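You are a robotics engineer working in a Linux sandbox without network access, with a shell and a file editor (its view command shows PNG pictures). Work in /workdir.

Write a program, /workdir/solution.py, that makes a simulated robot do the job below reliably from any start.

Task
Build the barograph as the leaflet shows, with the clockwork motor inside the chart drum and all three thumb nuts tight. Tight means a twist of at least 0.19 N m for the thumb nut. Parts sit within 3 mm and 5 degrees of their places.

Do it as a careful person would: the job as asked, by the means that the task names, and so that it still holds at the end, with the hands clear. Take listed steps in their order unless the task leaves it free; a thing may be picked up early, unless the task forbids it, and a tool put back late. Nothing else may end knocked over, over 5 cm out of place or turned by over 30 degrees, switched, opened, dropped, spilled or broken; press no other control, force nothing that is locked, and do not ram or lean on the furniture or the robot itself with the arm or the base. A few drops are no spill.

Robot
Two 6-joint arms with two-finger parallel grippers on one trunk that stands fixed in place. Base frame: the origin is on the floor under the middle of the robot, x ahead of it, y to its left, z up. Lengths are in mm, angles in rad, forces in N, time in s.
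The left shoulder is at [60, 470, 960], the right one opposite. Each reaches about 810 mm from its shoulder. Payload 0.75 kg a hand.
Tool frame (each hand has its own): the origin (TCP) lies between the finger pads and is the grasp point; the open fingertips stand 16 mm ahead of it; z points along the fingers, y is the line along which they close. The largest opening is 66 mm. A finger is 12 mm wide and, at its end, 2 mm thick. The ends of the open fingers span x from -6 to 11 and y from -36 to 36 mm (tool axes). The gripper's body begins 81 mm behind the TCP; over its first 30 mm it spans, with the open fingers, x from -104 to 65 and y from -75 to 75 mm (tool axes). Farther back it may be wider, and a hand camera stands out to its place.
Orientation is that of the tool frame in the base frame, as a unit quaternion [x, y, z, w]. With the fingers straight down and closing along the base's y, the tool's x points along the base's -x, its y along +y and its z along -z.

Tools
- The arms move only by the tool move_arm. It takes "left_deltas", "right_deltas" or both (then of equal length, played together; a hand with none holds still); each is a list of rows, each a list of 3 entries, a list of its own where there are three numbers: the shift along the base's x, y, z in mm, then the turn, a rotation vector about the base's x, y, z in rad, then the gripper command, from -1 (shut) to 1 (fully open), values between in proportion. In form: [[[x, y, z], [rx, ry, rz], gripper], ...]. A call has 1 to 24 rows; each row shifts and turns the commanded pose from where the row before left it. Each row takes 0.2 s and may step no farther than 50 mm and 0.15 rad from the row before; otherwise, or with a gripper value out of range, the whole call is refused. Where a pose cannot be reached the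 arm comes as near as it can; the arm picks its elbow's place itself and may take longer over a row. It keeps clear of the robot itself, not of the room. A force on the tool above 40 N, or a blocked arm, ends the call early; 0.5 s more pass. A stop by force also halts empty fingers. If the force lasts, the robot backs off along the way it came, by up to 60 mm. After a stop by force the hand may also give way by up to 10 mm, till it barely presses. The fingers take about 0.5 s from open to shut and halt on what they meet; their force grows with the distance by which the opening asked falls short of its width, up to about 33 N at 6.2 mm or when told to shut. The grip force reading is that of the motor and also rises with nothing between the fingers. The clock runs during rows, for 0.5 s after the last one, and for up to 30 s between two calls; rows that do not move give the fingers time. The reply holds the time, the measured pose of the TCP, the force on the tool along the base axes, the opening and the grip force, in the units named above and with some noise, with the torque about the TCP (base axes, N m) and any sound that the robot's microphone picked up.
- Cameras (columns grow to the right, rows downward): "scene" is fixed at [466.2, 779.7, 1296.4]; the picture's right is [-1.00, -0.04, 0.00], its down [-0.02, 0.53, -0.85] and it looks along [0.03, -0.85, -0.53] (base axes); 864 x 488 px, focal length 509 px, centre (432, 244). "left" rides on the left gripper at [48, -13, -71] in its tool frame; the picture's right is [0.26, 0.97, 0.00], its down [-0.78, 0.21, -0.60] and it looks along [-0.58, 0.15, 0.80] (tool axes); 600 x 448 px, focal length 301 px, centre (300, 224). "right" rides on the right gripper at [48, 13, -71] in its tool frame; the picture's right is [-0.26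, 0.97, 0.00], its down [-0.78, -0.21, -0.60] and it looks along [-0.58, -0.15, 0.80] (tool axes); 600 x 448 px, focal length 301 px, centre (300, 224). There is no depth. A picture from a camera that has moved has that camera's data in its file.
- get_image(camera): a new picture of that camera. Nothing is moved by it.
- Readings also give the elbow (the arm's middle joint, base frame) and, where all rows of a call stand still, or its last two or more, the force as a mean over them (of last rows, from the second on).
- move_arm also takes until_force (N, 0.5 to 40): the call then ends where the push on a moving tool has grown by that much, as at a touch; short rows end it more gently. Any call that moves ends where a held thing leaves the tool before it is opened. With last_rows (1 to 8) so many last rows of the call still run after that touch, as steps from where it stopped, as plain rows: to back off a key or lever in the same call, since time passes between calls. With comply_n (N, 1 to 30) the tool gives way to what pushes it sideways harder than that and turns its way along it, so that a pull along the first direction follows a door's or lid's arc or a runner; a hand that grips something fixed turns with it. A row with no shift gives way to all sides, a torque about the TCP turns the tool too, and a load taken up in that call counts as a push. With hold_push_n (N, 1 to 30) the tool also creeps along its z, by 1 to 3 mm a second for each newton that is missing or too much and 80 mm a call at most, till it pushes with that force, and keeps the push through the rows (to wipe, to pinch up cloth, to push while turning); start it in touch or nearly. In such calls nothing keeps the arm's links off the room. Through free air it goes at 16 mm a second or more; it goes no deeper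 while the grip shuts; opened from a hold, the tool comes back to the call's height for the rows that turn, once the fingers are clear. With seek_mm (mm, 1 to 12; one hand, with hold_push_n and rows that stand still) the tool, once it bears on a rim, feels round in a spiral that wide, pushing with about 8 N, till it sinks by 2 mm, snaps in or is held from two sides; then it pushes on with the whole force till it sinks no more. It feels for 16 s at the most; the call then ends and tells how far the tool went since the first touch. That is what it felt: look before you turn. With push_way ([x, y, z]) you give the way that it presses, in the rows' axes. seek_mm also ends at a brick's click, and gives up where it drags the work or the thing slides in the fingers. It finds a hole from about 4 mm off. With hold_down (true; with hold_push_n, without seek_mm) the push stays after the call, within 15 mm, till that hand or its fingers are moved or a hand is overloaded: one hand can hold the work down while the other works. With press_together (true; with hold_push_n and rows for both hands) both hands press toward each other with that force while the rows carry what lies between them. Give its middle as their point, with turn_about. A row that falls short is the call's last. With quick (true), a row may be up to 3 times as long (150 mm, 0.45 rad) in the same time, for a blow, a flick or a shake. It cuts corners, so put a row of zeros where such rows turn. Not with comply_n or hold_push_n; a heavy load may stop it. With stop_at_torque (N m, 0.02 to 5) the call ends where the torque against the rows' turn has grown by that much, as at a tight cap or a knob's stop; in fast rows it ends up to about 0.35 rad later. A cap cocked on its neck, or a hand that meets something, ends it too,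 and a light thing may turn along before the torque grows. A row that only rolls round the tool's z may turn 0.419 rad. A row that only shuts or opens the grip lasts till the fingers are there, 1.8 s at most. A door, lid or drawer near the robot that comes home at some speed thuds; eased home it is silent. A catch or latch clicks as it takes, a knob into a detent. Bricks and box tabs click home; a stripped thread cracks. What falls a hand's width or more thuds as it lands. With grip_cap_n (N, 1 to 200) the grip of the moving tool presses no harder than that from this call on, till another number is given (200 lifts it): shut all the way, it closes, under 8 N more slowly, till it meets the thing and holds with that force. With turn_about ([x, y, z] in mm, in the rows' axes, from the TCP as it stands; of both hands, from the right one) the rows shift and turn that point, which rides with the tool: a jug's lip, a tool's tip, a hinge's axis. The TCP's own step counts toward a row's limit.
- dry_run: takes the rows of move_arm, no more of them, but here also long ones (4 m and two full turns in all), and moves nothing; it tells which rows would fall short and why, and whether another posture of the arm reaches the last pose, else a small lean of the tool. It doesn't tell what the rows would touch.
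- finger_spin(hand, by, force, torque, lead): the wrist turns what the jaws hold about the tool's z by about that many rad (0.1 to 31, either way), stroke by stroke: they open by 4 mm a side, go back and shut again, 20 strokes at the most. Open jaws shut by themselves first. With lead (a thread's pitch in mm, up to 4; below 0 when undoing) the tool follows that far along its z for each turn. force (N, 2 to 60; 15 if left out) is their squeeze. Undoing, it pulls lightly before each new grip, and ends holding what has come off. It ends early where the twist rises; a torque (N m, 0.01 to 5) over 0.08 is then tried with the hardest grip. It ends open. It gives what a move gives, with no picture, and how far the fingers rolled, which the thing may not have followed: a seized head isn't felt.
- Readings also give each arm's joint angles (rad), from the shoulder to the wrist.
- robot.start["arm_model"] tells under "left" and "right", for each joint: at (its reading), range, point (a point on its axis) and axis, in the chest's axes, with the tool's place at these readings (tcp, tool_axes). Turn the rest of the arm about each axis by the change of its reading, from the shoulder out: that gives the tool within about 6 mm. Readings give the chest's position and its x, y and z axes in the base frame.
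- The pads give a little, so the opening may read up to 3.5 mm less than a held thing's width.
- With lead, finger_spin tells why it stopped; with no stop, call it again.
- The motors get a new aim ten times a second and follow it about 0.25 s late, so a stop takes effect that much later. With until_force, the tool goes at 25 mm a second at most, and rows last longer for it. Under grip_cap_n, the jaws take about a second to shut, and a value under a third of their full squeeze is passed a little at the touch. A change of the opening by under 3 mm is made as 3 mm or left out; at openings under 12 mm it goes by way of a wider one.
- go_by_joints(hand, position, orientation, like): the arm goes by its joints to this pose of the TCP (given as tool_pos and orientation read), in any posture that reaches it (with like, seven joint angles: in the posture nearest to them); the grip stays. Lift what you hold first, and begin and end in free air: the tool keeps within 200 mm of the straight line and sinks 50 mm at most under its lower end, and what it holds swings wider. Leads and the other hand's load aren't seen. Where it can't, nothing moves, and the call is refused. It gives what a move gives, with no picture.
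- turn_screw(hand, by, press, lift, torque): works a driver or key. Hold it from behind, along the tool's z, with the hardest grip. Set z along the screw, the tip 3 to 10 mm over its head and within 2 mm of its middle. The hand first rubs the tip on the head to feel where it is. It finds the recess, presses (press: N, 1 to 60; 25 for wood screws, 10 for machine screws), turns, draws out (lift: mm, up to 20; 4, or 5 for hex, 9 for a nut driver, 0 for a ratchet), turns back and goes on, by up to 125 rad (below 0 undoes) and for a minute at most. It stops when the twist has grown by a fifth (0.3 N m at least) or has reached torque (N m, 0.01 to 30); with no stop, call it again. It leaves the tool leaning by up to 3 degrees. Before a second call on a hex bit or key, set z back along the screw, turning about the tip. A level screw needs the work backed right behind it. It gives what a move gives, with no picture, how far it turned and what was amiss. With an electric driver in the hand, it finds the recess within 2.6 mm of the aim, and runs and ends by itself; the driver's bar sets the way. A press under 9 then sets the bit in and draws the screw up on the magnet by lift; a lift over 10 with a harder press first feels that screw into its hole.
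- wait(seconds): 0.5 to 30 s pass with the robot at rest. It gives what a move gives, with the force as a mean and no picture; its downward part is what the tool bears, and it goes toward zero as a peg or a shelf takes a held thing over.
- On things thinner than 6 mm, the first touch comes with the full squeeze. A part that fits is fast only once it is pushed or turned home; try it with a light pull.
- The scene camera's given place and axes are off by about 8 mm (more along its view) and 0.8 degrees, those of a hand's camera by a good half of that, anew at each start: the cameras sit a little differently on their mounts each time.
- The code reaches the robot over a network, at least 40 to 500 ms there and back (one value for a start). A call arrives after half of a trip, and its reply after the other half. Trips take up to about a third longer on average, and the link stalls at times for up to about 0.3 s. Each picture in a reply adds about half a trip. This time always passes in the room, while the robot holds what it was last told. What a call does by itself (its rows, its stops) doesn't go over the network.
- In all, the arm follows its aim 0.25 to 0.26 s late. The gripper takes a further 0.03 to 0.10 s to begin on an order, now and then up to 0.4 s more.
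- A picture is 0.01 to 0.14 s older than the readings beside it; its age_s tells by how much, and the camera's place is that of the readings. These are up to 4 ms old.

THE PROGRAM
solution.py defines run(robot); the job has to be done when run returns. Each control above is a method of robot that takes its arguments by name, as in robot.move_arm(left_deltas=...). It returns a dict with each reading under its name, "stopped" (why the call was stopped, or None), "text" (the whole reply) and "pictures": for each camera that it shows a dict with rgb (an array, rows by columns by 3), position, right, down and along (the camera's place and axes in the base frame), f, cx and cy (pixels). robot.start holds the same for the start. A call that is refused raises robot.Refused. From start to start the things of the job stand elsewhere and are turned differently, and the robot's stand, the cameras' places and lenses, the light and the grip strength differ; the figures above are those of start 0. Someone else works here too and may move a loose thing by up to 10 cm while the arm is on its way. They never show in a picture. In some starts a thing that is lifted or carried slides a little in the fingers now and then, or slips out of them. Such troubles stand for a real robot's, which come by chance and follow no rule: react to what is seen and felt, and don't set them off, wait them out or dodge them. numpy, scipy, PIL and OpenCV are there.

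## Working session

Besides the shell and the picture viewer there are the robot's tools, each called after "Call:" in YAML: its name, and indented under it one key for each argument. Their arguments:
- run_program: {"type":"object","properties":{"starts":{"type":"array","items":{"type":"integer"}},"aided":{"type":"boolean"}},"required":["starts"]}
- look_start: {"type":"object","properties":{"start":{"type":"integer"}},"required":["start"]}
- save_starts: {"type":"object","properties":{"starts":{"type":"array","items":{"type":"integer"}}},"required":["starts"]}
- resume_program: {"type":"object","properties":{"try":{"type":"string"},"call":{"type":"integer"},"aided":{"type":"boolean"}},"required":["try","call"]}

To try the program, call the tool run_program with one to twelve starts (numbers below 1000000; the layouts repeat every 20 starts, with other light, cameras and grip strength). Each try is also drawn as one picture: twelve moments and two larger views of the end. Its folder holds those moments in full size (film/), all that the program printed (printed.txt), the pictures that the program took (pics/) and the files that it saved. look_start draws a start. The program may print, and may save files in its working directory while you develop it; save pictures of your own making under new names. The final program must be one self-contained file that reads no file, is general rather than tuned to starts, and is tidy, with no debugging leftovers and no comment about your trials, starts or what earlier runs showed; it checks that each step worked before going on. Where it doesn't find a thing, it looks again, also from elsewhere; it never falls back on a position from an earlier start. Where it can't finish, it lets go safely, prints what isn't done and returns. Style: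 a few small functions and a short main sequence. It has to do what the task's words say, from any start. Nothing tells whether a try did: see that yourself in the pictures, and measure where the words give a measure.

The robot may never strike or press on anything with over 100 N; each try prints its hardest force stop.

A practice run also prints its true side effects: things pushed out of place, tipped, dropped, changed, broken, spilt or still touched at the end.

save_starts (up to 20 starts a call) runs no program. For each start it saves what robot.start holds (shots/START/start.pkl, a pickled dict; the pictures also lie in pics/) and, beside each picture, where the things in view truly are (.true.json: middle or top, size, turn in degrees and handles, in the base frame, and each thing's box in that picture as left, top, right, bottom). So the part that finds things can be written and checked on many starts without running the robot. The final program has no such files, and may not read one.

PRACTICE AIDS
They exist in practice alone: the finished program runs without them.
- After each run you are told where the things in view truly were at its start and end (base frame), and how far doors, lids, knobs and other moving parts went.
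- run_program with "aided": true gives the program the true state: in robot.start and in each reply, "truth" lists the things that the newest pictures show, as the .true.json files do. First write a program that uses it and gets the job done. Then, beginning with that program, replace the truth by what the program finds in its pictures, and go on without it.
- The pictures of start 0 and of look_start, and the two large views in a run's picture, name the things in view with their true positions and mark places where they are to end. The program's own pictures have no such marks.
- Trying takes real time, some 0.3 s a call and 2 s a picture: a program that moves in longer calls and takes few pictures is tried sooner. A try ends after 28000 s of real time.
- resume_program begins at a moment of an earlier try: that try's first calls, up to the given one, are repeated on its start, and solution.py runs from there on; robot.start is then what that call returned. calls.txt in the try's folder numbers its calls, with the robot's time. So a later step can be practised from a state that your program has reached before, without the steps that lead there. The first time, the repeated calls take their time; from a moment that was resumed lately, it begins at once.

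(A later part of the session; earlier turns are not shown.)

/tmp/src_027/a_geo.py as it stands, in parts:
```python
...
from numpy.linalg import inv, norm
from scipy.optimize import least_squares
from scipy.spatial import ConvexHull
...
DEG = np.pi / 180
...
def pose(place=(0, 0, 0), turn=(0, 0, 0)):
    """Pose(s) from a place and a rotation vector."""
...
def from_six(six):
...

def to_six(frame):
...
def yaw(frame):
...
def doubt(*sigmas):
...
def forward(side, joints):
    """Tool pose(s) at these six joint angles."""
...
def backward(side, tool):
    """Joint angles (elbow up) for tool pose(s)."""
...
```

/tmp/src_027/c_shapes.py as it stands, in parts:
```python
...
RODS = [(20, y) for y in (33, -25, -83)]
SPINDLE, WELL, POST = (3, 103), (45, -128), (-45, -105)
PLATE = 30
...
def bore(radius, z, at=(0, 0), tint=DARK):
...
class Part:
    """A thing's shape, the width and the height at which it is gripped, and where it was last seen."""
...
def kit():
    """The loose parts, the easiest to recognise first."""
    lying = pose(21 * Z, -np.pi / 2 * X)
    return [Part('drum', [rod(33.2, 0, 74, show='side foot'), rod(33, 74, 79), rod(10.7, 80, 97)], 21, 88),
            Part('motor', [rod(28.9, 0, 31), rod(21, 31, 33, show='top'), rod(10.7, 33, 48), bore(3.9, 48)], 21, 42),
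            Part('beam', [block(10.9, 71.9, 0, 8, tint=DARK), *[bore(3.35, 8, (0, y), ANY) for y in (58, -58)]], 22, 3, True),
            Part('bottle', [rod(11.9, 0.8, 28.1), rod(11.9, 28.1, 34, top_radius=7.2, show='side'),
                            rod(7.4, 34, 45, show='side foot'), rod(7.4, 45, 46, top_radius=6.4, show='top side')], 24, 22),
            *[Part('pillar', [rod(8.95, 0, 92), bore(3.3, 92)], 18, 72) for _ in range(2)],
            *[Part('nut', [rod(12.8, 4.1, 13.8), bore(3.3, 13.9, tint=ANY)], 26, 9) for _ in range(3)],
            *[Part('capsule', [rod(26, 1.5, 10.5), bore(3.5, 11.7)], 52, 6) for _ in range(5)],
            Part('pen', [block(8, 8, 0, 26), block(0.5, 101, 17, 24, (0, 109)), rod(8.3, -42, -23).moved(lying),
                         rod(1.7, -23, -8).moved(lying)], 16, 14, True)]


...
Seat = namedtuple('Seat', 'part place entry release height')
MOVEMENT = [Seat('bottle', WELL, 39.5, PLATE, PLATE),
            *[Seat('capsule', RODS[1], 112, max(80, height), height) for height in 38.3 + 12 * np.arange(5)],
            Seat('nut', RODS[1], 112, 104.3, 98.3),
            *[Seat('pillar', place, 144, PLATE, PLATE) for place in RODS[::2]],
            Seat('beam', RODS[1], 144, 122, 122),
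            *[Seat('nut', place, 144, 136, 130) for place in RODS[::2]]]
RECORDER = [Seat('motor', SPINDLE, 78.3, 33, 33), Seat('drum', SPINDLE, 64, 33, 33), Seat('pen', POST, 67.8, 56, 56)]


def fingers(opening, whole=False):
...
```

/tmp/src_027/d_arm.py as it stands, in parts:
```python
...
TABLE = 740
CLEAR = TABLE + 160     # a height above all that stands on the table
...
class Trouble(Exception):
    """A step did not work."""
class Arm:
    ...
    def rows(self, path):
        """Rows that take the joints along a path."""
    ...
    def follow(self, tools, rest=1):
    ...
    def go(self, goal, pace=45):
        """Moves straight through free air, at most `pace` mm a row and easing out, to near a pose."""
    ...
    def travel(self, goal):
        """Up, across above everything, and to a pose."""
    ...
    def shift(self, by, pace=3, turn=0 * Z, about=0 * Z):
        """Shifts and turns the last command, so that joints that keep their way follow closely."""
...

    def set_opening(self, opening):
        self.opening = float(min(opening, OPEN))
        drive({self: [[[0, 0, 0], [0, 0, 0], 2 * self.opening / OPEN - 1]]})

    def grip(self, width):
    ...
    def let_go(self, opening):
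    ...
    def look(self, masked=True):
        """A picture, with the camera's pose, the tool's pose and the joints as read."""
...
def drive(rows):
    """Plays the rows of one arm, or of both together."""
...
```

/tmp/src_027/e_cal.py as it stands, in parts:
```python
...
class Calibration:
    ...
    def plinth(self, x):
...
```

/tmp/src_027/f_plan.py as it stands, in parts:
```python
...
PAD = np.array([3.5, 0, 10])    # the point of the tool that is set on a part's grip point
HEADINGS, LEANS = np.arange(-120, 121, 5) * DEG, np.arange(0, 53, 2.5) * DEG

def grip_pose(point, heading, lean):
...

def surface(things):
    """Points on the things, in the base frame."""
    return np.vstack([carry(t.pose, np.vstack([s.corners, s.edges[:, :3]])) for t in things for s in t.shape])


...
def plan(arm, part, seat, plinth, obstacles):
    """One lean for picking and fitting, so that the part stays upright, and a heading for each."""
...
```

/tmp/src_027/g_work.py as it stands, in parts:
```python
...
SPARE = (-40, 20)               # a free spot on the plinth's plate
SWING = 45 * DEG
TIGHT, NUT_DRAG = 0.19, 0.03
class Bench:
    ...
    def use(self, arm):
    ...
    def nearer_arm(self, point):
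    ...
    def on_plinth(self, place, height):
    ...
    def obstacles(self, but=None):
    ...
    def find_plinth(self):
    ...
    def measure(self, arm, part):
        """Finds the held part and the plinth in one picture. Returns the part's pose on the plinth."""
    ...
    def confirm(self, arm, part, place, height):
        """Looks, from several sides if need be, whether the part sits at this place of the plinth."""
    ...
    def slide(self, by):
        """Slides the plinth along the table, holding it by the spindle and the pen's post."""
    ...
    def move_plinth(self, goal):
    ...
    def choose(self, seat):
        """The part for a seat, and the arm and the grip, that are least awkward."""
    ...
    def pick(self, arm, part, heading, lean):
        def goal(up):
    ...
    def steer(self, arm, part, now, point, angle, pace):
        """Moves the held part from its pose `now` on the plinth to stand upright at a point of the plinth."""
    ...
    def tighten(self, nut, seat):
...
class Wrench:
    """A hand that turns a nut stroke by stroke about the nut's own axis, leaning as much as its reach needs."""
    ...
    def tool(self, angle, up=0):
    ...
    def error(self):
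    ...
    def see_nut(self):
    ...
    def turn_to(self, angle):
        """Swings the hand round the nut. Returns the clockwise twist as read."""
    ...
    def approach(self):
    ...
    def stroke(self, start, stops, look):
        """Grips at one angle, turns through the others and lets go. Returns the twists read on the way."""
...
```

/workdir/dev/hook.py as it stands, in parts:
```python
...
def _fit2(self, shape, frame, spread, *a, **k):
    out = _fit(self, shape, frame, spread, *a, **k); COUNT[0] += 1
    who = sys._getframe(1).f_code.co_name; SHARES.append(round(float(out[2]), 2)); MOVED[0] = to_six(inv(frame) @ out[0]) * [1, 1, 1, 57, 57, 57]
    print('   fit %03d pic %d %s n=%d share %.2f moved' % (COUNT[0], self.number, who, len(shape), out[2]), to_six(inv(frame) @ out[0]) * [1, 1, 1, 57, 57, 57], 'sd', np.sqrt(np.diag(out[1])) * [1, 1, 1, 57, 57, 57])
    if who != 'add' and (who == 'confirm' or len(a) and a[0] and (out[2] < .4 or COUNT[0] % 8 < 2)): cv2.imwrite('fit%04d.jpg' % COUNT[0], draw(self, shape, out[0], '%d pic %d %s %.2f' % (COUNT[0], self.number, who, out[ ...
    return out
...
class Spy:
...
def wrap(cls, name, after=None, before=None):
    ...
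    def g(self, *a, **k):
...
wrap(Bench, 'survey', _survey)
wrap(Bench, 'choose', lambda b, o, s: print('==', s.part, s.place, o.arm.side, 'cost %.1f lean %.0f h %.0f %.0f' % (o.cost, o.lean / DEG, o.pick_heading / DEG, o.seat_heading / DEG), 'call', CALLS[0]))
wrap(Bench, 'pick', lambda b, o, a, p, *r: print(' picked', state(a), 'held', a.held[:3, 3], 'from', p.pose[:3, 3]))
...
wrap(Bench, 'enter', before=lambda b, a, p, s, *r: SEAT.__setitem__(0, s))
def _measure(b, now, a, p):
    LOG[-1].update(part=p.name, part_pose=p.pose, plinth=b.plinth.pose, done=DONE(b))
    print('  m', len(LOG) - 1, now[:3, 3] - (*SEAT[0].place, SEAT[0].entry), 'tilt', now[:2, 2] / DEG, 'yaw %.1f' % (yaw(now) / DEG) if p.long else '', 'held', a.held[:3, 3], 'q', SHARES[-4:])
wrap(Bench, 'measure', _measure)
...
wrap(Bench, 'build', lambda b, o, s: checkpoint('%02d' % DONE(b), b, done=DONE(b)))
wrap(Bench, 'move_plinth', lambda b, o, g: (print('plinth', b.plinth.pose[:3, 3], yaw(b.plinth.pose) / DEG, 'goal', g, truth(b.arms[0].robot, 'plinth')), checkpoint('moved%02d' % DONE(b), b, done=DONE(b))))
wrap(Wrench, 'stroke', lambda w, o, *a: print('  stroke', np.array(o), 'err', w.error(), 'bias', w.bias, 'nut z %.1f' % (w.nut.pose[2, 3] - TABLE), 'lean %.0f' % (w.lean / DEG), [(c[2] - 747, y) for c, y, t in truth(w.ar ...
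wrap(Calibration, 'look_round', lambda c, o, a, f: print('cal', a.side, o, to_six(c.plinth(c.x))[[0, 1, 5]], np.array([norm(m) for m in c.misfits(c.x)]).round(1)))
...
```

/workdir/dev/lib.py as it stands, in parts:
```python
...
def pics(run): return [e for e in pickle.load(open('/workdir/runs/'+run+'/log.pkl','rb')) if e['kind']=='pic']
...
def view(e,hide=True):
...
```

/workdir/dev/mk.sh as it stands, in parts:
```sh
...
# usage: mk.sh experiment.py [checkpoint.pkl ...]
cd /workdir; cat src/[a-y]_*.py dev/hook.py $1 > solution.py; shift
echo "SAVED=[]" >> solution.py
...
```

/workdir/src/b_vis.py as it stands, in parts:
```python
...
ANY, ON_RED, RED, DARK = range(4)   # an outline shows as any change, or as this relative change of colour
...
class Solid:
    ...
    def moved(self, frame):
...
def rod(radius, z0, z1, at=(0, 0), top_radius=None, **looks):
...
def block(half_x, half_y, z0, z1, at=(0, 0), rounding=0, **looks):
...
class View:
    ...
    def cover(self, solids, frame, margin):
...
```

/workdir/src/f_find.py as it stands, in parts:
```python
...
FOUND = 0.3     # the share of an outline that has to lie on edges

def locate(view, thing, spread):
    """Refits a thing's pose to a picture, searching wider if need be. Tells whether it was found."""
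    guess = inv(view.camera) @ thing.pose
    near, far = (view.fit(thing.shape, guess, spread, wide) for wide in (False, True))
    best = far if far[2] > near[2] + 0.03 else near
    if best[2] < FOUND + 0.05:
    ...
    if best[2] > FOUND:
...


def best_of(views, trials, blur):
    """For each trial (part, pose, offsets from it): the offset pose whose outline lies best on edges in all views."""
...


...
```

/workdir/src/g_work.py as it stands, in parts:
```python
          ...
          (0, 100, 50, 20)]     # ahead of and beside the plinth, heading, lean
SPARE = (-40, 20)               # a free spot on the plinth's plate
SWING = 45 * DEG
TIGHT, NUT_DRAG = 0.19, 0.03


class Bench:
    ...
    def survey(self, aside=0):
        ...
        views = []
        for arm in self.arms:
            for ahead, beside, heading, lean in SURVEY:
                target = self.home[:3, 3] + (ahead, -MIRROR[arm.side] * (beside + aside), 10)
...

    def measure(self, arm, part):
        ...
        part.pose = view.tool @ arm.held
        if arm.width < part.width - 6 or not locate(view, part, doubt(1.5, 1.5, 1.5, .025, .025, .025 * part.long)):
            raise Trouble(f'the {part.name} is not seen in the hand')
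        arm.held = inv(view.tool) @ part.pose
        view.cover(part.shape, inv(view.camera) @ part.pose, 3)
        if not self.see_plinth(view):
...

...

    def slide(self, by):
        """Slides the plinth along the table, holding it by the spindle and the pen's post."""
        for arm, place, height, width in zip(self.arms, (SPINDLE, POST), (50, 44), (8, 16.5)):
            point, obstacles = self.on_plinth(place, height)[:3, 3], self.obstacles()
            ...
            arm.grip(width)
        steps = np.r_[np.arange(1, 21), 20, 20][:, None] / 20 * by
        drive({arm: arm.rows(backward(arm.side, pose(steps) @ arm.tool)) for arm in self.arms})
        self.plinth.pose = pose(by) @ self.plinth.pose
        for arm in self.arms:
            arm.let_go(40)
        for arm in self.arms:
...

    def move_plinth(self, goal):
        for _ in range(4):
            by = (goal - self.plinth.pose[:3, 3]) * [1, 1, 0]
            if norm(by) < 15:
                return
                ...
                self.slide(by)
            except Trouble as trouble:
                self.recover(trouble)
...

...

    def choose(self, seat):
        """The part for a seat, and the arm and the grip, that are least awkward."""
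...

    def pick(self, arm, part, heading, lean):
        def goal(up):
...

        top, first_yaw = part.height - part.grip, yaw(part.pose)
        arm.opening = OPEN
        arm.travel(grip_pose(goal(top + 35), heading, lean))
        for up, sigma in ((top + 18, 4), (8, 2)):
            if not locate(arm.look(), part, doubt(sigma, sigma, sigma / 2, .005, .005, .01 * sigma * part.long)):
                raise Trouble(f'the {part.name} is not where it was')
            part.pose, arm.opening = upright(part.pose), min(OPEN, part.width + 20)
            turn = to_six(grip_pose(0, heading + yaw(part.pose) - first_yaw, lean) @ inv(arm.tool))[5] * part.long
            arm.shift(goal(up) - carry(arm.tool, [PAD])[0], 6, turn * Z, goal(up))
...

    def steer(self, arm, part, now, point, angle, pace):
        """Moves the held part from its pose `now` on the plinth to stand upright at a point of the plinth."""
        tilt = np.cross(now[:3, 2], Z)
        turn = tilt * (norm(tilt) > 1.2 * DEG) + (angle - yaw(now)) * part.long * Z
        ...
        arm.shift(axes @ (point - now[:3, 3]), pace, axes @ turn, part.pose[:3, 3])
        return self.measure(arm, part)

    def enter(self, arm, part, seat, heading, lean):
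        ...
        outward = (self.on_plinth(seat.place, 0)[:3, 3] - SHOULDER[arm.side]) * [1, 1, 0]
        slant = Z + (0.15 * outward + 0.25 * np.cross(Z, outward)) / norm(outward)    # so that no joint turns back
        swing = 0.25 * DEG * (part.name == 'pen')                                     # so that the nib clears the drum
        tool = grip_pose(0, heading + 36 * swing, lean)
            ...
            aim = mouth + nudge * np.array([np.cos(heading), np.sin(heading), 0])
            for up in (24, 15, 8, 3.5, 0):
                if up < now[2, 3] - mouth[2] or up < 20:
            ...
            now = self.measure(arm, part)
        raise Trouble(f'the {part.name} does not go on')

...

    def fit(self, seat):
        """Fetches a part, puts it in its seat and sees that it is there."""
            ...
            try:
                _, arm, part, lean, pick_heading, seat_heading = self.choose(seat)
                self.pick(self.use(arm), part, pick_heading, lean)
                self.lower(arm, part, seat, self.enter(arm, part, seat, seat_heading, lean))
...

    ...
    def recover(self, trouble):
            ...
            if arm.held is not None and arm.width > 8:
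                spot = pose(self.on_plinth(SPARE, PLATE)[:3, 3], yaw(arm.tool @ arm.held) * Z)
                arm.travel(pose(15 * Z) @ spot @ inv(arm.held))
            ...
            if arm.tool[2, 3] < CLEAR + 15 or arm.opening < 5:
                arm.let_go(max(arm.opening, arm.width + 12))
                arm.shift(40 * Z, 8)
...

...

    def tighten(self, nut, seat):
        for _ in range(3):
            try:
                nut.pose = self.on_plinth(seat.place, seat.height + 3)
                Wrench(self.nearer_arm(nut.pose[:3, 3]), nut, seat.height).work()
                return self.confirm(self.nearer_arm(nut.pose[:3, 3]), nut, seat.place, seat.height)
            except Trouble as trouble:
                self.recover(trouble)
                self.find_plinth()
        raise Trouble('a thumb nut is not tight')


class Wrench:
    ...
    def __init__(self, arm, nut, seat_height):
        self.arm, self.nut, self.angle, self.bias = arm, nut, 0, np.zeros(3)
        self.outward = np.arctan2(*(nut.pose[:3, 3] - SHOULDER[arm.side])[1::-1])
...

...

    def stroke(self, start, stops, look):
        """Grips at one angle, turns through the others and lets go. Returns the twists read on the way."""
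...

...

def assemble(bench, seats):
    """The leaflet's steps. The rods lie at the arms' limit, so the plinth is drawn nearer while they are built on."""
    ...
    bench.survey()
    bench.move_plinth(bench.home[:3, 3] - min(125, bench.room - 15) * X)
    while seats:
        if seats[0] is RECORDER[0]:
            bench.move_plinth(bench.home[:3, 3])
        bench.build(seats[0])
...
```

View /tmp/m.png

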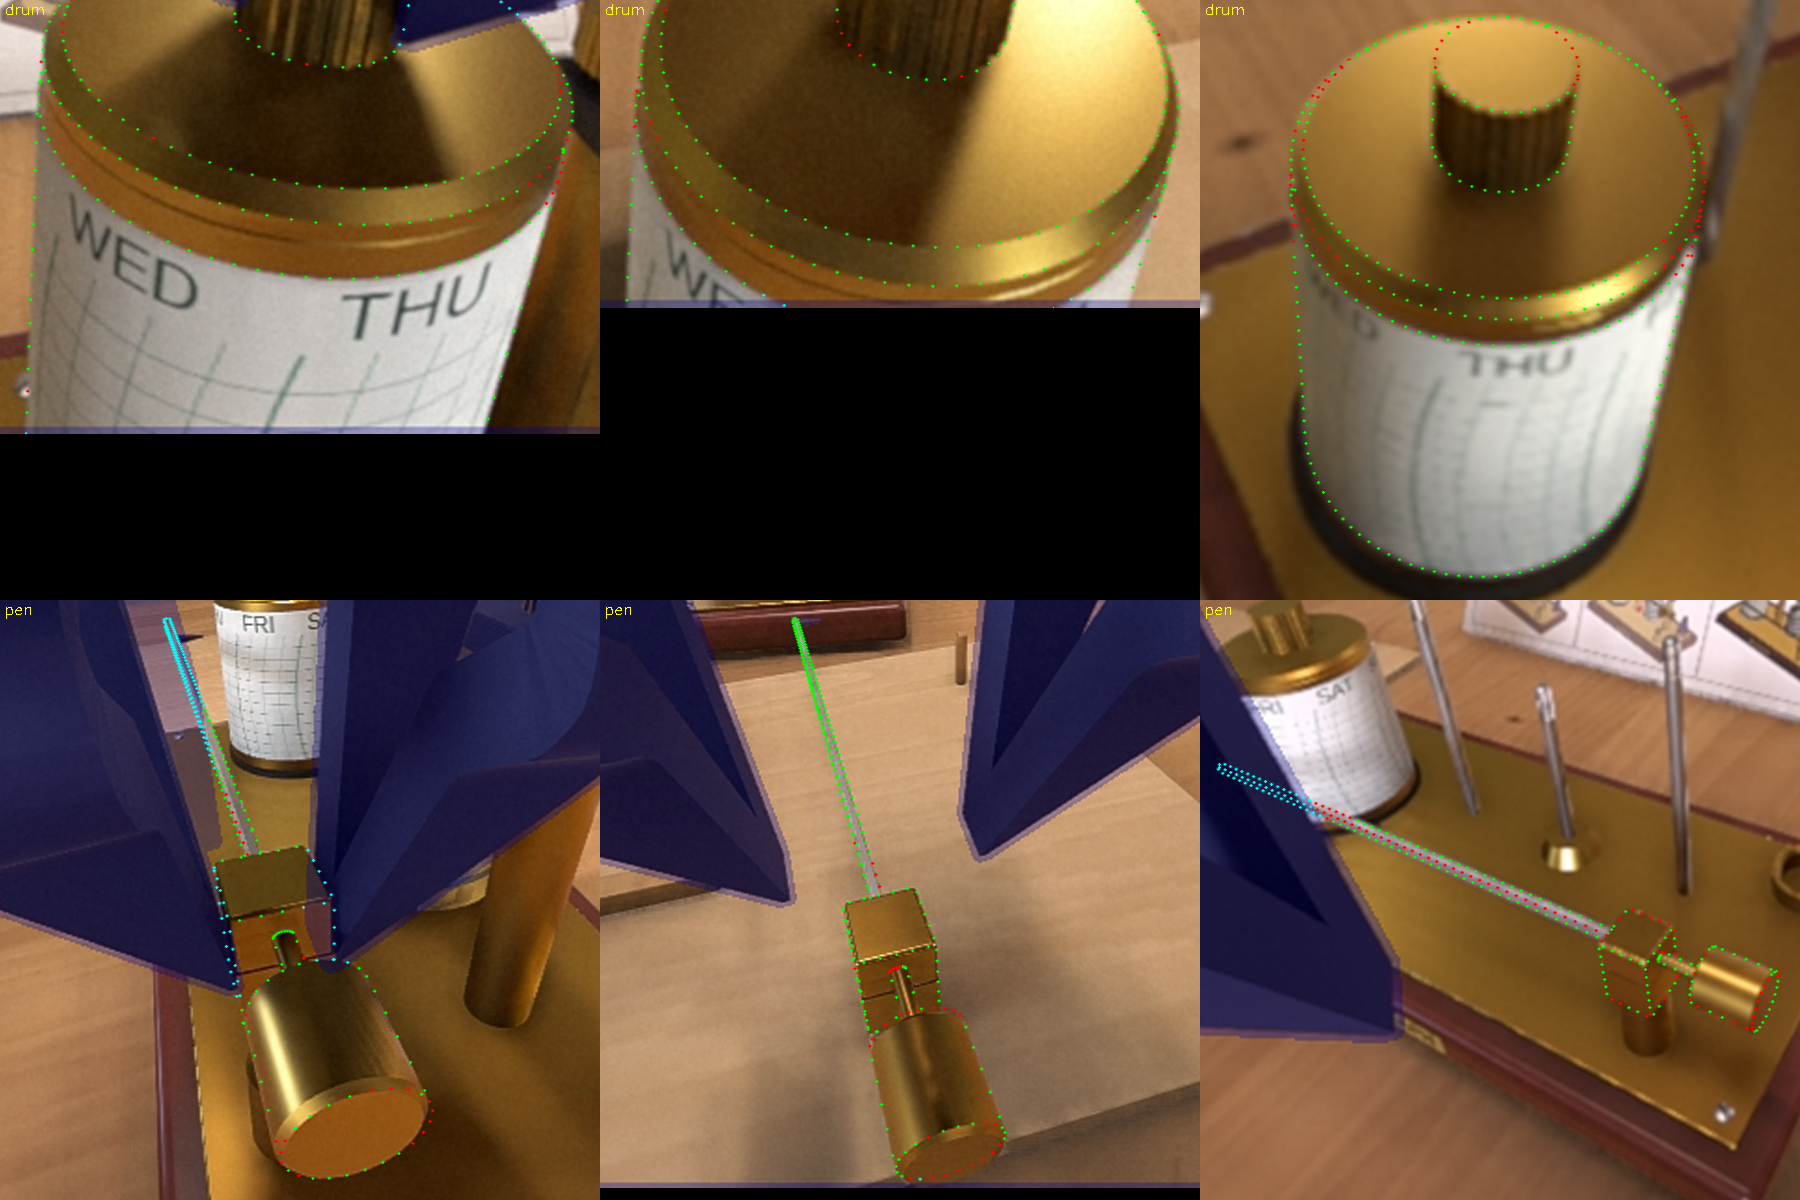

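```bash
cd /workdir; python3 - <<'E'
def sub(path, pairs):
    s=open(path).read()
    for a,b in pairs:
        if isinstance(a,tuple):
            i=s.index(a[0]); j=s.index(a[1],i); s=s[:i]+b+s[j:]
        else:
            assert a in s,(path,a); s=s.replace(a,b)
    open(path,'w').write(s)
sub('src/a_geo.py',[("import least_squares","import least_squares, nnls")])
sub('src/c_shapes.py',[
(("    return [Part('drum'","            Part('beam'"),"""    return [Part('drum', [rod(32.9, 0, 78, show=''), rod(33.15, 6, 72), rod(32.9, 78, 80, top_radius=30.9),
                          rod(10.8, 80, 96.6)], 21, 88),
            Part('motor', [rod(28.9, 0.4, 31.4), rod(21.4, 31, 33, show='top'), rod(10.7, 33, 48), bore(4.2, 48)], 21, 42),
"""),
("[rod(8.95, 0, 92), bore(3.3, 92)]","[rod(8.9, 0, 92), bore(3.3, 92)]"),
("[rod(12.8, 4.1, 13.8), bore(3.3, 13.9, tint=ANY)]","[rod(7.5, 0, 4, show='side foot'), rod(12.8, 4, 13.9), bore(3.3, 13.9, tint=ANY)]"),
(("            Part('pen'","\n\n\n# Where"),"""            Part('pen', [block(8.1, 8, 0, 26)] + [s.moved(lying) for s in (
                rod(1.45, 8, 210), rod(1.7, -23, -8), rod(8.9, -41, -23), rod(7.9, -42, -41, top_radius=8.9))], 16, 14, True)]"""),
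("for place in RODS[::2]]]\nRECORDER","for place in RODS[::-2]]]\nRECORDER"),
("Seat('pen', POST, 67.8, 56, 56)]\n","Seat('pen', POST, 67.8, 56, 56)]\nSPARE = Seat('any', (-40, 20), PLATE, PLATE, PLATE)     # a free spot on the plate that both arms reach\n"),
])
sub('src/d_arm.py',[
("    def set_opening(self",'''    def creep(self, by, pace, turn, about, slack):
        """Like shift, but uses the slack (mm and rad, by axis) so that no joint has to turn back."""
        start, way = self.want, np.where(self.rising, 1, -1)
        nudged = forward(self.side, start + 1e-5 * np.diag(way)) @ inv(forward(self.side, start))
        steps, misfit = nnls((to_six(pose(-about) @ nudged @ pose(about)) / 1e-5 / slack).T, np.r_[by, turn] / slack)
        if misfit > 2.5:
            return self.shift(by, pace, turn, about)
        count = int(norm(by) / pace) + 1
        self.follow(forward(self.side, start + np.outer(np.arange(1, count + 1) / count, way * steps)))

    def set_opening(self'''),
])
sub('src/f_find.py',[
(("def locate(view","def best_of"),'''def locate(view, thing, spread, wider=None):
    """Refits a thing's pose to a picture; a search farther off has to do clearly better. Tells whether it was found."""
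    guess = inv(view.camera) @ thing.pose
    found, _, share = view.fit(thing.shape, guess, spread)
    for seed, (reach, lead) in enumerate(((spread, 0.03), (6 * spread if wider is None else wider, 0.06))):
        other, _, better = view.fit(thing.shape, guess, reach, True, seed)
        if better > share + lead:
            found, share = other, better
    if share > FOUND:
        thing.pose = view.camera @ found
    return share > FOUND


'''),
])
sub('src/f_plan.py',[
("def surface(things):",'''def play(held, *sigmas):
    """The covariance of a held part's pose, from how far it may shift and turn about the pads in the tool's axes."""
    motions = to_six(inv(held) @ pose(PAD) @ from_six(1e-4 * np.diag(sigmas)) @ pose(-PAD) @ held) / 1e-4
    return motions.T @ motions


def surface(things):'''),
("np.arange(-120, 121, 5) * DEG","np.arange(-120, 121, 7.5) * DEG"),
])
sub('src/g_work.py',[
("SPARE = (-40, 20)               # a free spot on the plinth's plate\n",""),
("TIGHT, NUT_DRAG = 0.19, 0.03\n","PITCH = 1\nTIGHT, FIRM, NUT_DRAG = 0.19, 0.27, 0.03    # N m: asked for, aimed at, taken by a nut that runs freely\n"),
(("        if arm.width < part.width - 6 or not locate","        view.cover(part.shape"),'''        firm, slid = play(arm.held, 1, .4, 1, .012, .02, .012), play(arm.held, 4, .4, 4, .012, .15, .012)
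        if arm.width < part.width - 6 or not locate(view, part, firm, slid):
            raise Trouble(f'the {part.name} is not seen in the hand')
        held = inv(view.tool) @ part.pose
        if norm(to_six(inv(arm.held) @ held) * [1, 1, 1, 50, 50, 50]) > 2.5:
            arm.held = held
'''),
(("    def slide(self, by):","        for arm, place, height, width"),'''    def slide(self, goal):
        """Slides the plinth along the table, holding it by the spindle and the pen's post."""
        middle = self.plinth.pose[:3, 3]
        by, turn = (goal[:3, 3] - middle) * [1, 1, 0], (yaw(goal) - yaw(self.plinth.pose)) * Z
'''),
(("        steps = np.r_[np.arange(1, 21)","        for arm in self.arms:\n            arm.let_go(40)"),'''        steps = np.r_[np.arange(1, 21), 20, 20][:, None] / 20
        motion = pose(middle + steps * by, steps * turn) @ pose(-middle)
        drive({arm: arm.rows(backward(arm.side, motion @ arm.tool)) for arm in self.arms})
        self.plinth.pose = motion[-1] @ self.plinth.pose
'''),
(("            by = (goal - self.plinth.pose[:3, 3]) * [1, 1, 0]\n            if norm(by) < 15","            except Trouble"),'''            off = to_six(inv(goal) @ self.plinth.pose)
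            if norm(off[:2]) < 18 and abs(off[5]) < 8 * DEG:
                return
            try:
                self.slide(goal)
'''),
(("    def choose(self, seat):","    def pick(self"),'''    def choose(self, seat, name):
        """The part, the arm and the grip that are least awkward for a seat. What lies on the plinth comes first."""
        parts = [part for part in self.loose if part.name == name and part.pose is not None]
        parts = [part for part in parts if part.pose[2, 3] > TABLE + 24] or parts
        best = min((plan(arm, part, seat, self.plinth.pose, self.obstacles(part)) for part in parts for arm in self.arms),
                   key=lambda choice: choice.cost, default=None)
        if best is None or best.cost > 60:
            raise Trouble(f'no {name} is found within reach')
        return best

'''),
("        top, first_yaw = part.height - part.grip, yaw(part.pose)\n","        top, expected = part.height - part.grip, part.pose\n"),
("""            if not locate(arm.look(), part, doubt(sigma, sigma, sigma / 2, .005, .005, .01 * sigma * part.long)):
""","""            seen = locate(arm.look(), part, doubt(sigma, sigma, sigma / 2, .005, .005, .01 * sigma * part.long))
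            if not seen or norm((part.pose - expected)[:3, 3]) > 15:
"""),
("yaw(part.pose) - first_yaw","yaw(part.pose) - yaw(expected)"),
(("        tilt = np.cross(now[:3, 2], Z)","        return self.measure(arm, part)"),'''        turn, axes = np.cross(now[:3, 2], Z) + (angle - yaw(now)) * part.long * Z, self.plinth.pose[:3, :3]
        arm.creep(axes @ (point - now[:3, 3]), pace, axes @ turn, part.pose[:3, 3],
                  np.array([.25, .25, 1.5, .01, .01, .004 if part.long else .02]))
'''),
("Z + (0.15 * outward + 0.25 * np.cross(Z, outward)) / norm(outward)    # so that no joint turns back","Z + 0.25 * np.cross(Z, outward) / norm(outward)     # so that the first joint keeps its way"),
("(part.name == 'pen')                                     # so","(part.name == 'pen')                   # so"),
(("            for up in (24, 15, 8, 3.5, 0):","        raise Trouble(f'the {part.name} does not go on')"),'''            for up in (24, 15, 8, 3.5, 0, 0, 0):
                if now[2, 3] - mouth[2] > up + 1.5 or (up == 0 and norm((now[:3, 3] - aim)[:2]) > 0.7):
                    now = self.steer(arm, part, now, aim + up * slant, up * swing, 2.5)
            for depth, least in ((3.5, 1), (8, 3.5)):
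                arm.shift(min(0, seat.entry - depth - now[2, 3]) * Z, 1.5)
                now = self.measure(arm, part)
                if now[2, 3] > seat.entry - least or norm(now[:2, 3] - seat.place) > 2.5:
                    break
            else:
                return now
            arm.shift(26 * Z, 4)
            now = self.measure(arm, part)
'''),
("    def fit(self, seat):",'''    def set_down(self, arm, part_pose):
        """Stands the held part on the spare spot, turned as in `part_pose`, and draws back."""
        spot = pose(self.on_plinth(SPARE.place, PLATE)[:3, 3], yaw(part_pose) * Z)
        arm.travel(pose(15 * Z) @ spot @ inv(arm.held))
        arm.shift((spot - arm.tool @ arm.held)[:3, 3] - Z)
        arm.let_go(arm.width + 14)
        arm.shift(40 * Z, 8)
        return spot

    def hand_over(self, name):
        """Moves a part to the spare spot, from where the other arm can take it."""
        _, arm, part, lean, pick_heading, heading = self.choose(SPARE, name)
        self.pick(self.use(arm), part, pick_heading, lean)
        part.pose = self.set_down(arm, grip_pose(0, heading, lean) @ arm.held)

    def fit(self, seat):'''),
("""                _, arm, part, lean, pick_heading, seat_heading = self.choose(seat)
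""","""                choice = self.choose(seat, seat.part)
                if seat.part == 'nut' and choice.lean > 30 * DEG:   # a nut seen edge-on can't be placed closely
                    self.hand_over(seat.part)
                    choice = self.choose(seat, seat.part)
                _, arm, part, lean, pick_heading, seat_heading = choice
"""),
(("                spot = pose(self.on_plinth(SPARE, PLATE)","                arm.let_go(max("),'''                self.set_down(arm, arm.tool @ arm.held)
            elif arm.tool[2, 3] < CLEAR + 15 or arm.opening < 5:
'''),
(("    def tighten(self, nut, seat):","            except Trouble"),'''    def tighten(self, nut, seat):
        for free_turns in ((seat.release - seat.height) / PITCH - 0.75, 0, 0):
            try:
                nut.pose = self.on_plinth(seat.place, seat.height + 3)
                arm = self.nearer_arm(nut.pose[:3, 3])
                Wrench(arm, nut, seat.height).work(free_turns)
                self.find_plinth()
                return self.confirm(self.use(arm), nut, seat.place, seat.height)
'''),
("self.arm, self.nut, self.angle, self.bias = arm, nut, 0, np.zeros(3)","self.arm, self.nut, self.angle, self.bias, self.running = arm, nut, 0, np.zeros(3), [0.07]"),
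(("    def stroke(self, start","def assemble"),'''    def stroke(self, step, look):
        """Grips, turns in steps that shorten once the twist grows, and lets go.
        Returns the highest twist beyond that of the freely running nut and the joints."""
        self.turn_to(SWING)
        if look:
            self.see_nut()
        self.bias -= 0.5 * (self.error() - self.error().clip(-1, 1))
        self.arm.grip(self.nut.width)
        peak = 0
        while self.angle > -SWING and peak < FIRM:
            twist = self.turn_to(max(self.angle - (step if peak < 0.09 else 0.06), -SWING))
            peak = max(peak, twist - np.median(self.running))
            self.running += [twist] * int(peak < 0.09)
        (self.arm.set_opening if peak < 0.09 else self.arm.let_go)(self.nut.width + 10)
        return peak

    def work(self, free_turns):
        """Runs the nut down until it is firm, or until it is tight and the fingers keep slipping on it."""
        self.approach()
        peaks = []
        for count in range(40):
            peaks.append(self.stroke(2 * SWING if count * SWING / np.pi < free_turns else 0.2, count % 3 == 0))
            if peaks[-1] >= FIRM or sum(peak > TIGHT - NUT_DRAG for peak in peaks) == 3:
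                return self.arm.shift(30 * Z, 8)
        raise Trouble('the nut does not get tight')


'''),
("bench.move_plinth(bench.home[:3, 3] - min(125, bench.room - 15) * X)","bench.move_plinth(pose(-min(125, bench.room - 20) * X) @ bench.home)"),
("bench.move_plinth(bench.home[:3, 3])","bench.move_plinth(bench.home)"),
])
sub('dev/hook.py',[
("lambda b, o, s: print('==', s.part, s.place,","lambda b, o, s, n: print('==', n, s.place,"),
("'goal', g,","'goal', g[:3, 3],"),
("wrap(Wrench, 'stroke', lambda w, o, *a: print('  stroke', np.array(o),","TW = []\nwrap(Wrench, 'turn_to', lambda w, o, a: TW.append(o))\nwrap(Wrench, 'stroke', before=lambda *a: TW.clear())\nwrap(Wrench, 'stroke', lambda w, o, *a: print('  stroke %.2f' % o, np.array(TW), 'w %.1f' % w.arm.width,"),
("'held', a.held[:3, 3], 'q', SHARES[-4:])","'held', (inv(a.tool) @ p.pose)[:3, 3], 'w %.1f' % a.width, 'q', SHARES[-6:], CREEP)"),
("def _measure(","CREEP = []\n_nnls = nnls\ndef nnls(*a):\n    o = _nnls(*a); CREEP[:] = [round(o[1], 1)]; return o\ndef _measure("),
("COUNT[0] % 8 < 2","COUNT[0] % 12 < 2"),
])
E
sed -n '/def recover/,/tightening a nut/p' src/g_work.py
cat > dev/t.py <<'E'
from lib import *
# replay the held-part and plinth fits of a run with the present code
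run=sys.argv[1]; L=pics(run); K={p.name:p for p in kit()}; seats=MOVEMENT+RECORDER
t0=time.process_time(); n=0
for i,e in enumerate(L):
    if 'part' not in e or not int(sys.argv[2])<=i<int(sys.argv[3]): continue
    v=view(e); p=K[e['part']]
    if 'part' not in L[i-1]: held=inv(e['tool'])@e['part_pose']
    p.pose=v.tool@held
    ok=locate(v,p,play(held,1,.4,1,.012,.02,.012),play(held,4,.4,4,.012,.15,.012)); h=inv(v.tool)@p.pose; d=to_six(inv(held)@h)*[1,1,1,50,50,50]
    if norm(d)>2.5: held=h
    q=v.fit(p.shape,inv(v.camera)@p.pose,doubt(*[.01]*3,*[1e-4]*3))[2]
    print(i,p.name,ok,'%.2f'%q,h[:3,3],p.pose[:2,2]/DEG,'vs old',(p.pose-e['part_pose'])[:3,3],'NEW' if norm(d)>2.5 else ''); n+=1
print((time.process_time()-t0)/n)
E
python3 dev/t.py 027_start12 199 235;  python3 dev/t.py 027_start12 275 310
```

```text
    def recover(self, trouble):
        """Sets down whatever a hand still holds, and takes both hands away."""
        print('trouble:', trouble)
        for arm in self.arms:
            if arm.held is not None and arm.width > 8:
                self.set_down(arm, arm.tool @ arm.held)
            elif arm.tool[2, 3] < CLEAR + 15 or arm.opening < 5:
                arm.let_go(max(arm.opening, arm.width + 12))
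                arm.shift(40 * Z, 8)
            arm.park()

    # ------------------------------------------------------------ tightening a nut
200 nut True 0.62 [10.95 -0.04 15.42] [0.04 0.71] vs old [ 0.2  -0.14 -0.07] 
201 nut True 0.64 [10.97 -0.04 15.39] [0.1  0.63] vs old [ 0.52 -0.44 -0.15] 
202 nut True 0.62 [10.99 -0.03 15.34] [-0.2   0.91] vs old [ 0.63 -0.6  -0.17] 
203 nut True 0.61 [11.   -0.06 15.41] [0.24 0.63] vs old [ 0.72 -0.73 -0.16] 
204 nut True 0.58 [11.   -0.02 15.37] [0.05 0.68] vs old [ 0.8  -0.91 -0.18] 
205 nut True 0.57 [10.98  0.01 15.38] [-0.16  0.69] vs old [ 0.92 -1.05 -0.22] 
206 nut True 0.55 [10.97  0.01 15.34] [-0.15  0.7 ] vs old [ 0.72 -1.04 -0.23] 
207 nut True 0.56 [11.02 -0.04 15.19] [-0.05  0.35] vs old [ 0.8  -0.81 -0.21] 
208 nut True 0.59 [11.01  0.01 15.15] [0.45 0.11] vs old [ 0.8  -1.02 -0.25] 
209 nut True 0.54 [10.98 -0.04 15.3 ] [ 0.76 -0.32] vs old [ 0.98 -1.05 -0.25] 
210 nut True 0.58 [11.01 -0.04 15.23] [ 0.45 -0.43] vs old [ 1.02 -0.96 -0.24] 
211 nut True 0.57 [11.01 -0.02 15.23] [ 0.66 -0.28] vs old [ 0.95 -0.85 -0.21] 
212 nut True 0.56 [10.94 -0.01 15.31] [ 0.5  -0.25] vs old [ 1.11 -0.95 -0.22] 
213 nut True 0.53 [11.   -0.02 15.22] [ 0.48 -0.17] vs old [ 1.05 -0.8  -0.21] 
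214 nut True 0.56 [10.93  0.   15.33] [ 0.43 -0.16] vs old [ 1.12 -0.83 -0.2 ] 
215 nut True 0.55 [11.03  0.01 15.14] [ 0.22 -0.2 ] vs old [ 0.85 -0.82 -0.21] 
216 nut True 0.35 [ 5.6  -0.17 10.24] [ 1.02 -1.67] vs old [ 0.48 -0.52 -0.07] NEW
217 nut True 0.31 [ 4.93 -0.13 10.24] [ 1.19 -2.36] vs old [ 0.47 -1.14 -0.14] 
218 nut True 0.34 [10.68 -0.31  6.83] [ 1.66 -1.39] vs old [-3.19  3.69  0.08] NEW
219 nut True 0.31 [10.61 -0.37  7.27] [1.77 0.26] vs old [-2.98  3.35  1.84] 
220 nut True 0.39 [14.46 -0.4   5.55] [1.09 2.63] vs old [-6.78  4.71  0.11] NEW
221 nut True 0.39 [14.64 -0.65  6.01] [1.49 1.9 ] vs old [-9.2   4.98  0.24] 
222 nut True 0.33 [14.63 -0.62  6.  ] [-0.94  0.75] vs old [-8.88  4.74  1.44] 
223 nut False 0.19 [14.46 -0.4   5.55] [-1.89  1.98] vs old [-8.66  4.94  1.91] 
224 nut False 0.27 [14.46 -0.4   5.55] [-1.72  1.62] vs old [-8.58  4.81  1.94] 
225 nut True 0.44 [12.83 -0.42 10.77] [-0.35 -1.15] vs old [-5.63  0.02 -0.29] NEW
226 nut True 0.50 [12.58 -0.42 11.32] [ 0.4  -1.79] vs old [-5.05 -0.5  -0.11] 
227 nut True 0.47 [12.49 -0.42 11.45] [ 0.19 -1.53] vs old [-4.87 -0.67 -0.07] 
228 nut True 0.52 [12.51 -0.39 11.42] [ 0.19 -1.58] vs old [-4.76 -0.72 -0.12] 
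229 nut True 0.57 [12.5  -0.36 11.44] [-0.05 -1.63] vs old [-4.6  -0.8  -0.08] 
230 nut True 0.53 [12.67 -0.45 11.13] [ 0.33 -1.57] vs old [-4.74 -0.71  0.  ] 
231 nut True 0.45 [12.61 -0.43 11.29] [ 0.06 -1.28] vs old [-2.73 -4.51 -0.83] 
232 nut True 0.50 [12.58 -0.41 11.29] [ 0.23 -1.56] vs old [-2.52 -4.97 -1.05] 
233 nut True 0.45 [12.57 -0.3  11.24] [4.2  0.07] vs old [-2.47 -4.92 -0.73] 
0.3277327020882353
276 motor True 0.61 [27.55  0.09 43.59] [-0.17  0.39] vs old [-0.23  0.04  0.08] 
277 motor True 0.62 [27.6   0.06 43.54] [-0.14  0.35] vs old [-0.28  0.05  0.05] 
278 motor True 0.61 [27.6   0.08 43.5 ] [-0.45  0.21] vs old [-0.29  0.13 -0.27] 
279 motor True 0.62 [27.61  0.06 43.47] [-0.35  0.27] vs old [-0.29  0.12 -0.26] 
280 motor True 0.66 [27.62  0.06 43.46] [-0.47  0.31] vs old [-0.31  0.12 -0.21] 
281 motor True 0.65 [27.58  0.04 43.45] [-0.33  0.3 ] vs old [-0.31  0.07 -0.06] 
282 motor True 0.63 [27.54  0.03 43.48] [-0.45  0.38] vs old [-0.27  0.1  -0.1 ] 
283 motor True 0.63 [27.73 -0.04 43.3 ] [-0.03  0.02] vs old [-0.3   0.11 -0.15] 
284 motor True 0.61 [29.28 -0.02 42.14] [ 0.6 -0.4] vs old [-0.36 -0.01 -0.01] NEW
288 drum True 0.62 [56.89 -0.15 81.09] [0.18 0.21] vs old [-0.63  0.27 -0.08] 
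289 drum True 0.61 [57.08 -0.23 81.05] [0.43 0.02] vs old [-0.79  0.36 -0.12] 
290 drum True 0.62 [57.04 -0.28 81.01] [0.41 0.05] vs old [-0.77  0.34 -0.06] 
291 drum True 0.64 [56.95 -0.27 80.98] [0.14 0.  ] vs old [-0.58  0.48  1.38] 
292 drum True 0.64 [56.95 -0.33 80.98] [ 0.32 -0.03] vs old [-0.64  0.48  1.43] 
293 drum True 0.65 [56.93 -0.37 81.  ] [0.19 0.18] vs old [-0.68  0.54  1.37] 
294 drum True 0.63 [56.97 -0.34 81.01] [0.26 0.14] vs old [-0.58  0.51  1.46] 
295 drum True 0.62 [57.16 -0.25 80.92] [ 0.22 -0.17] vs old [-0.48  0.48  1.55] 
296 drum True 0.63 [57.09 -0.2  80.97] [ 0.14 -0.14] vs old [-0.31  0.23  1.52] 
300 pen True 0.60 [ 8.22  0.39 23.49] [ 0.48 -0.14] vs old [ 0.07 -0.55 -0.53] 
301 pen True 0.65 [ 8.26  0.4  23.41] [0.25 1.61] vs old [ 0.08 -0.91  0.52] 
302 pen True 0.67 [ 8.23  0.35 23.52] [0.01 1.49] vs old [ 0.09 -0.85  0.45] 
303 pen True 0.69 [ 8.23  0.33 23.48] [-0.01  1.45] vs old [-0.05 -0.94  0.54] 
304 pen True 0.69 [ 8.25  0.31 23.5 ] [-0.06  1.51] vs old [ 0.03 -0.87  0.43] 
305 pen True 0.67 [ 8.22  0.3  23.54] [-0.21  1.24] vs old [-0.05 -0.85  0.44] 
306 pen True 0.68 [ 8.2   0.29 23.53] [-0.23  1.26] vs old [-0.08 -1.02  0.7 ] 
307 pen True 0.68 [ 8.21  0.33 23.55] [-0.05  1.13] vs old [-0.06 -1.02  0.65] 
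308 pen True 0.68 [ 8.22  0.33 23.49] [-0.17  1.04] vs old [ 0.5  -0.83 -0.53] 
0.5842065295555555
```

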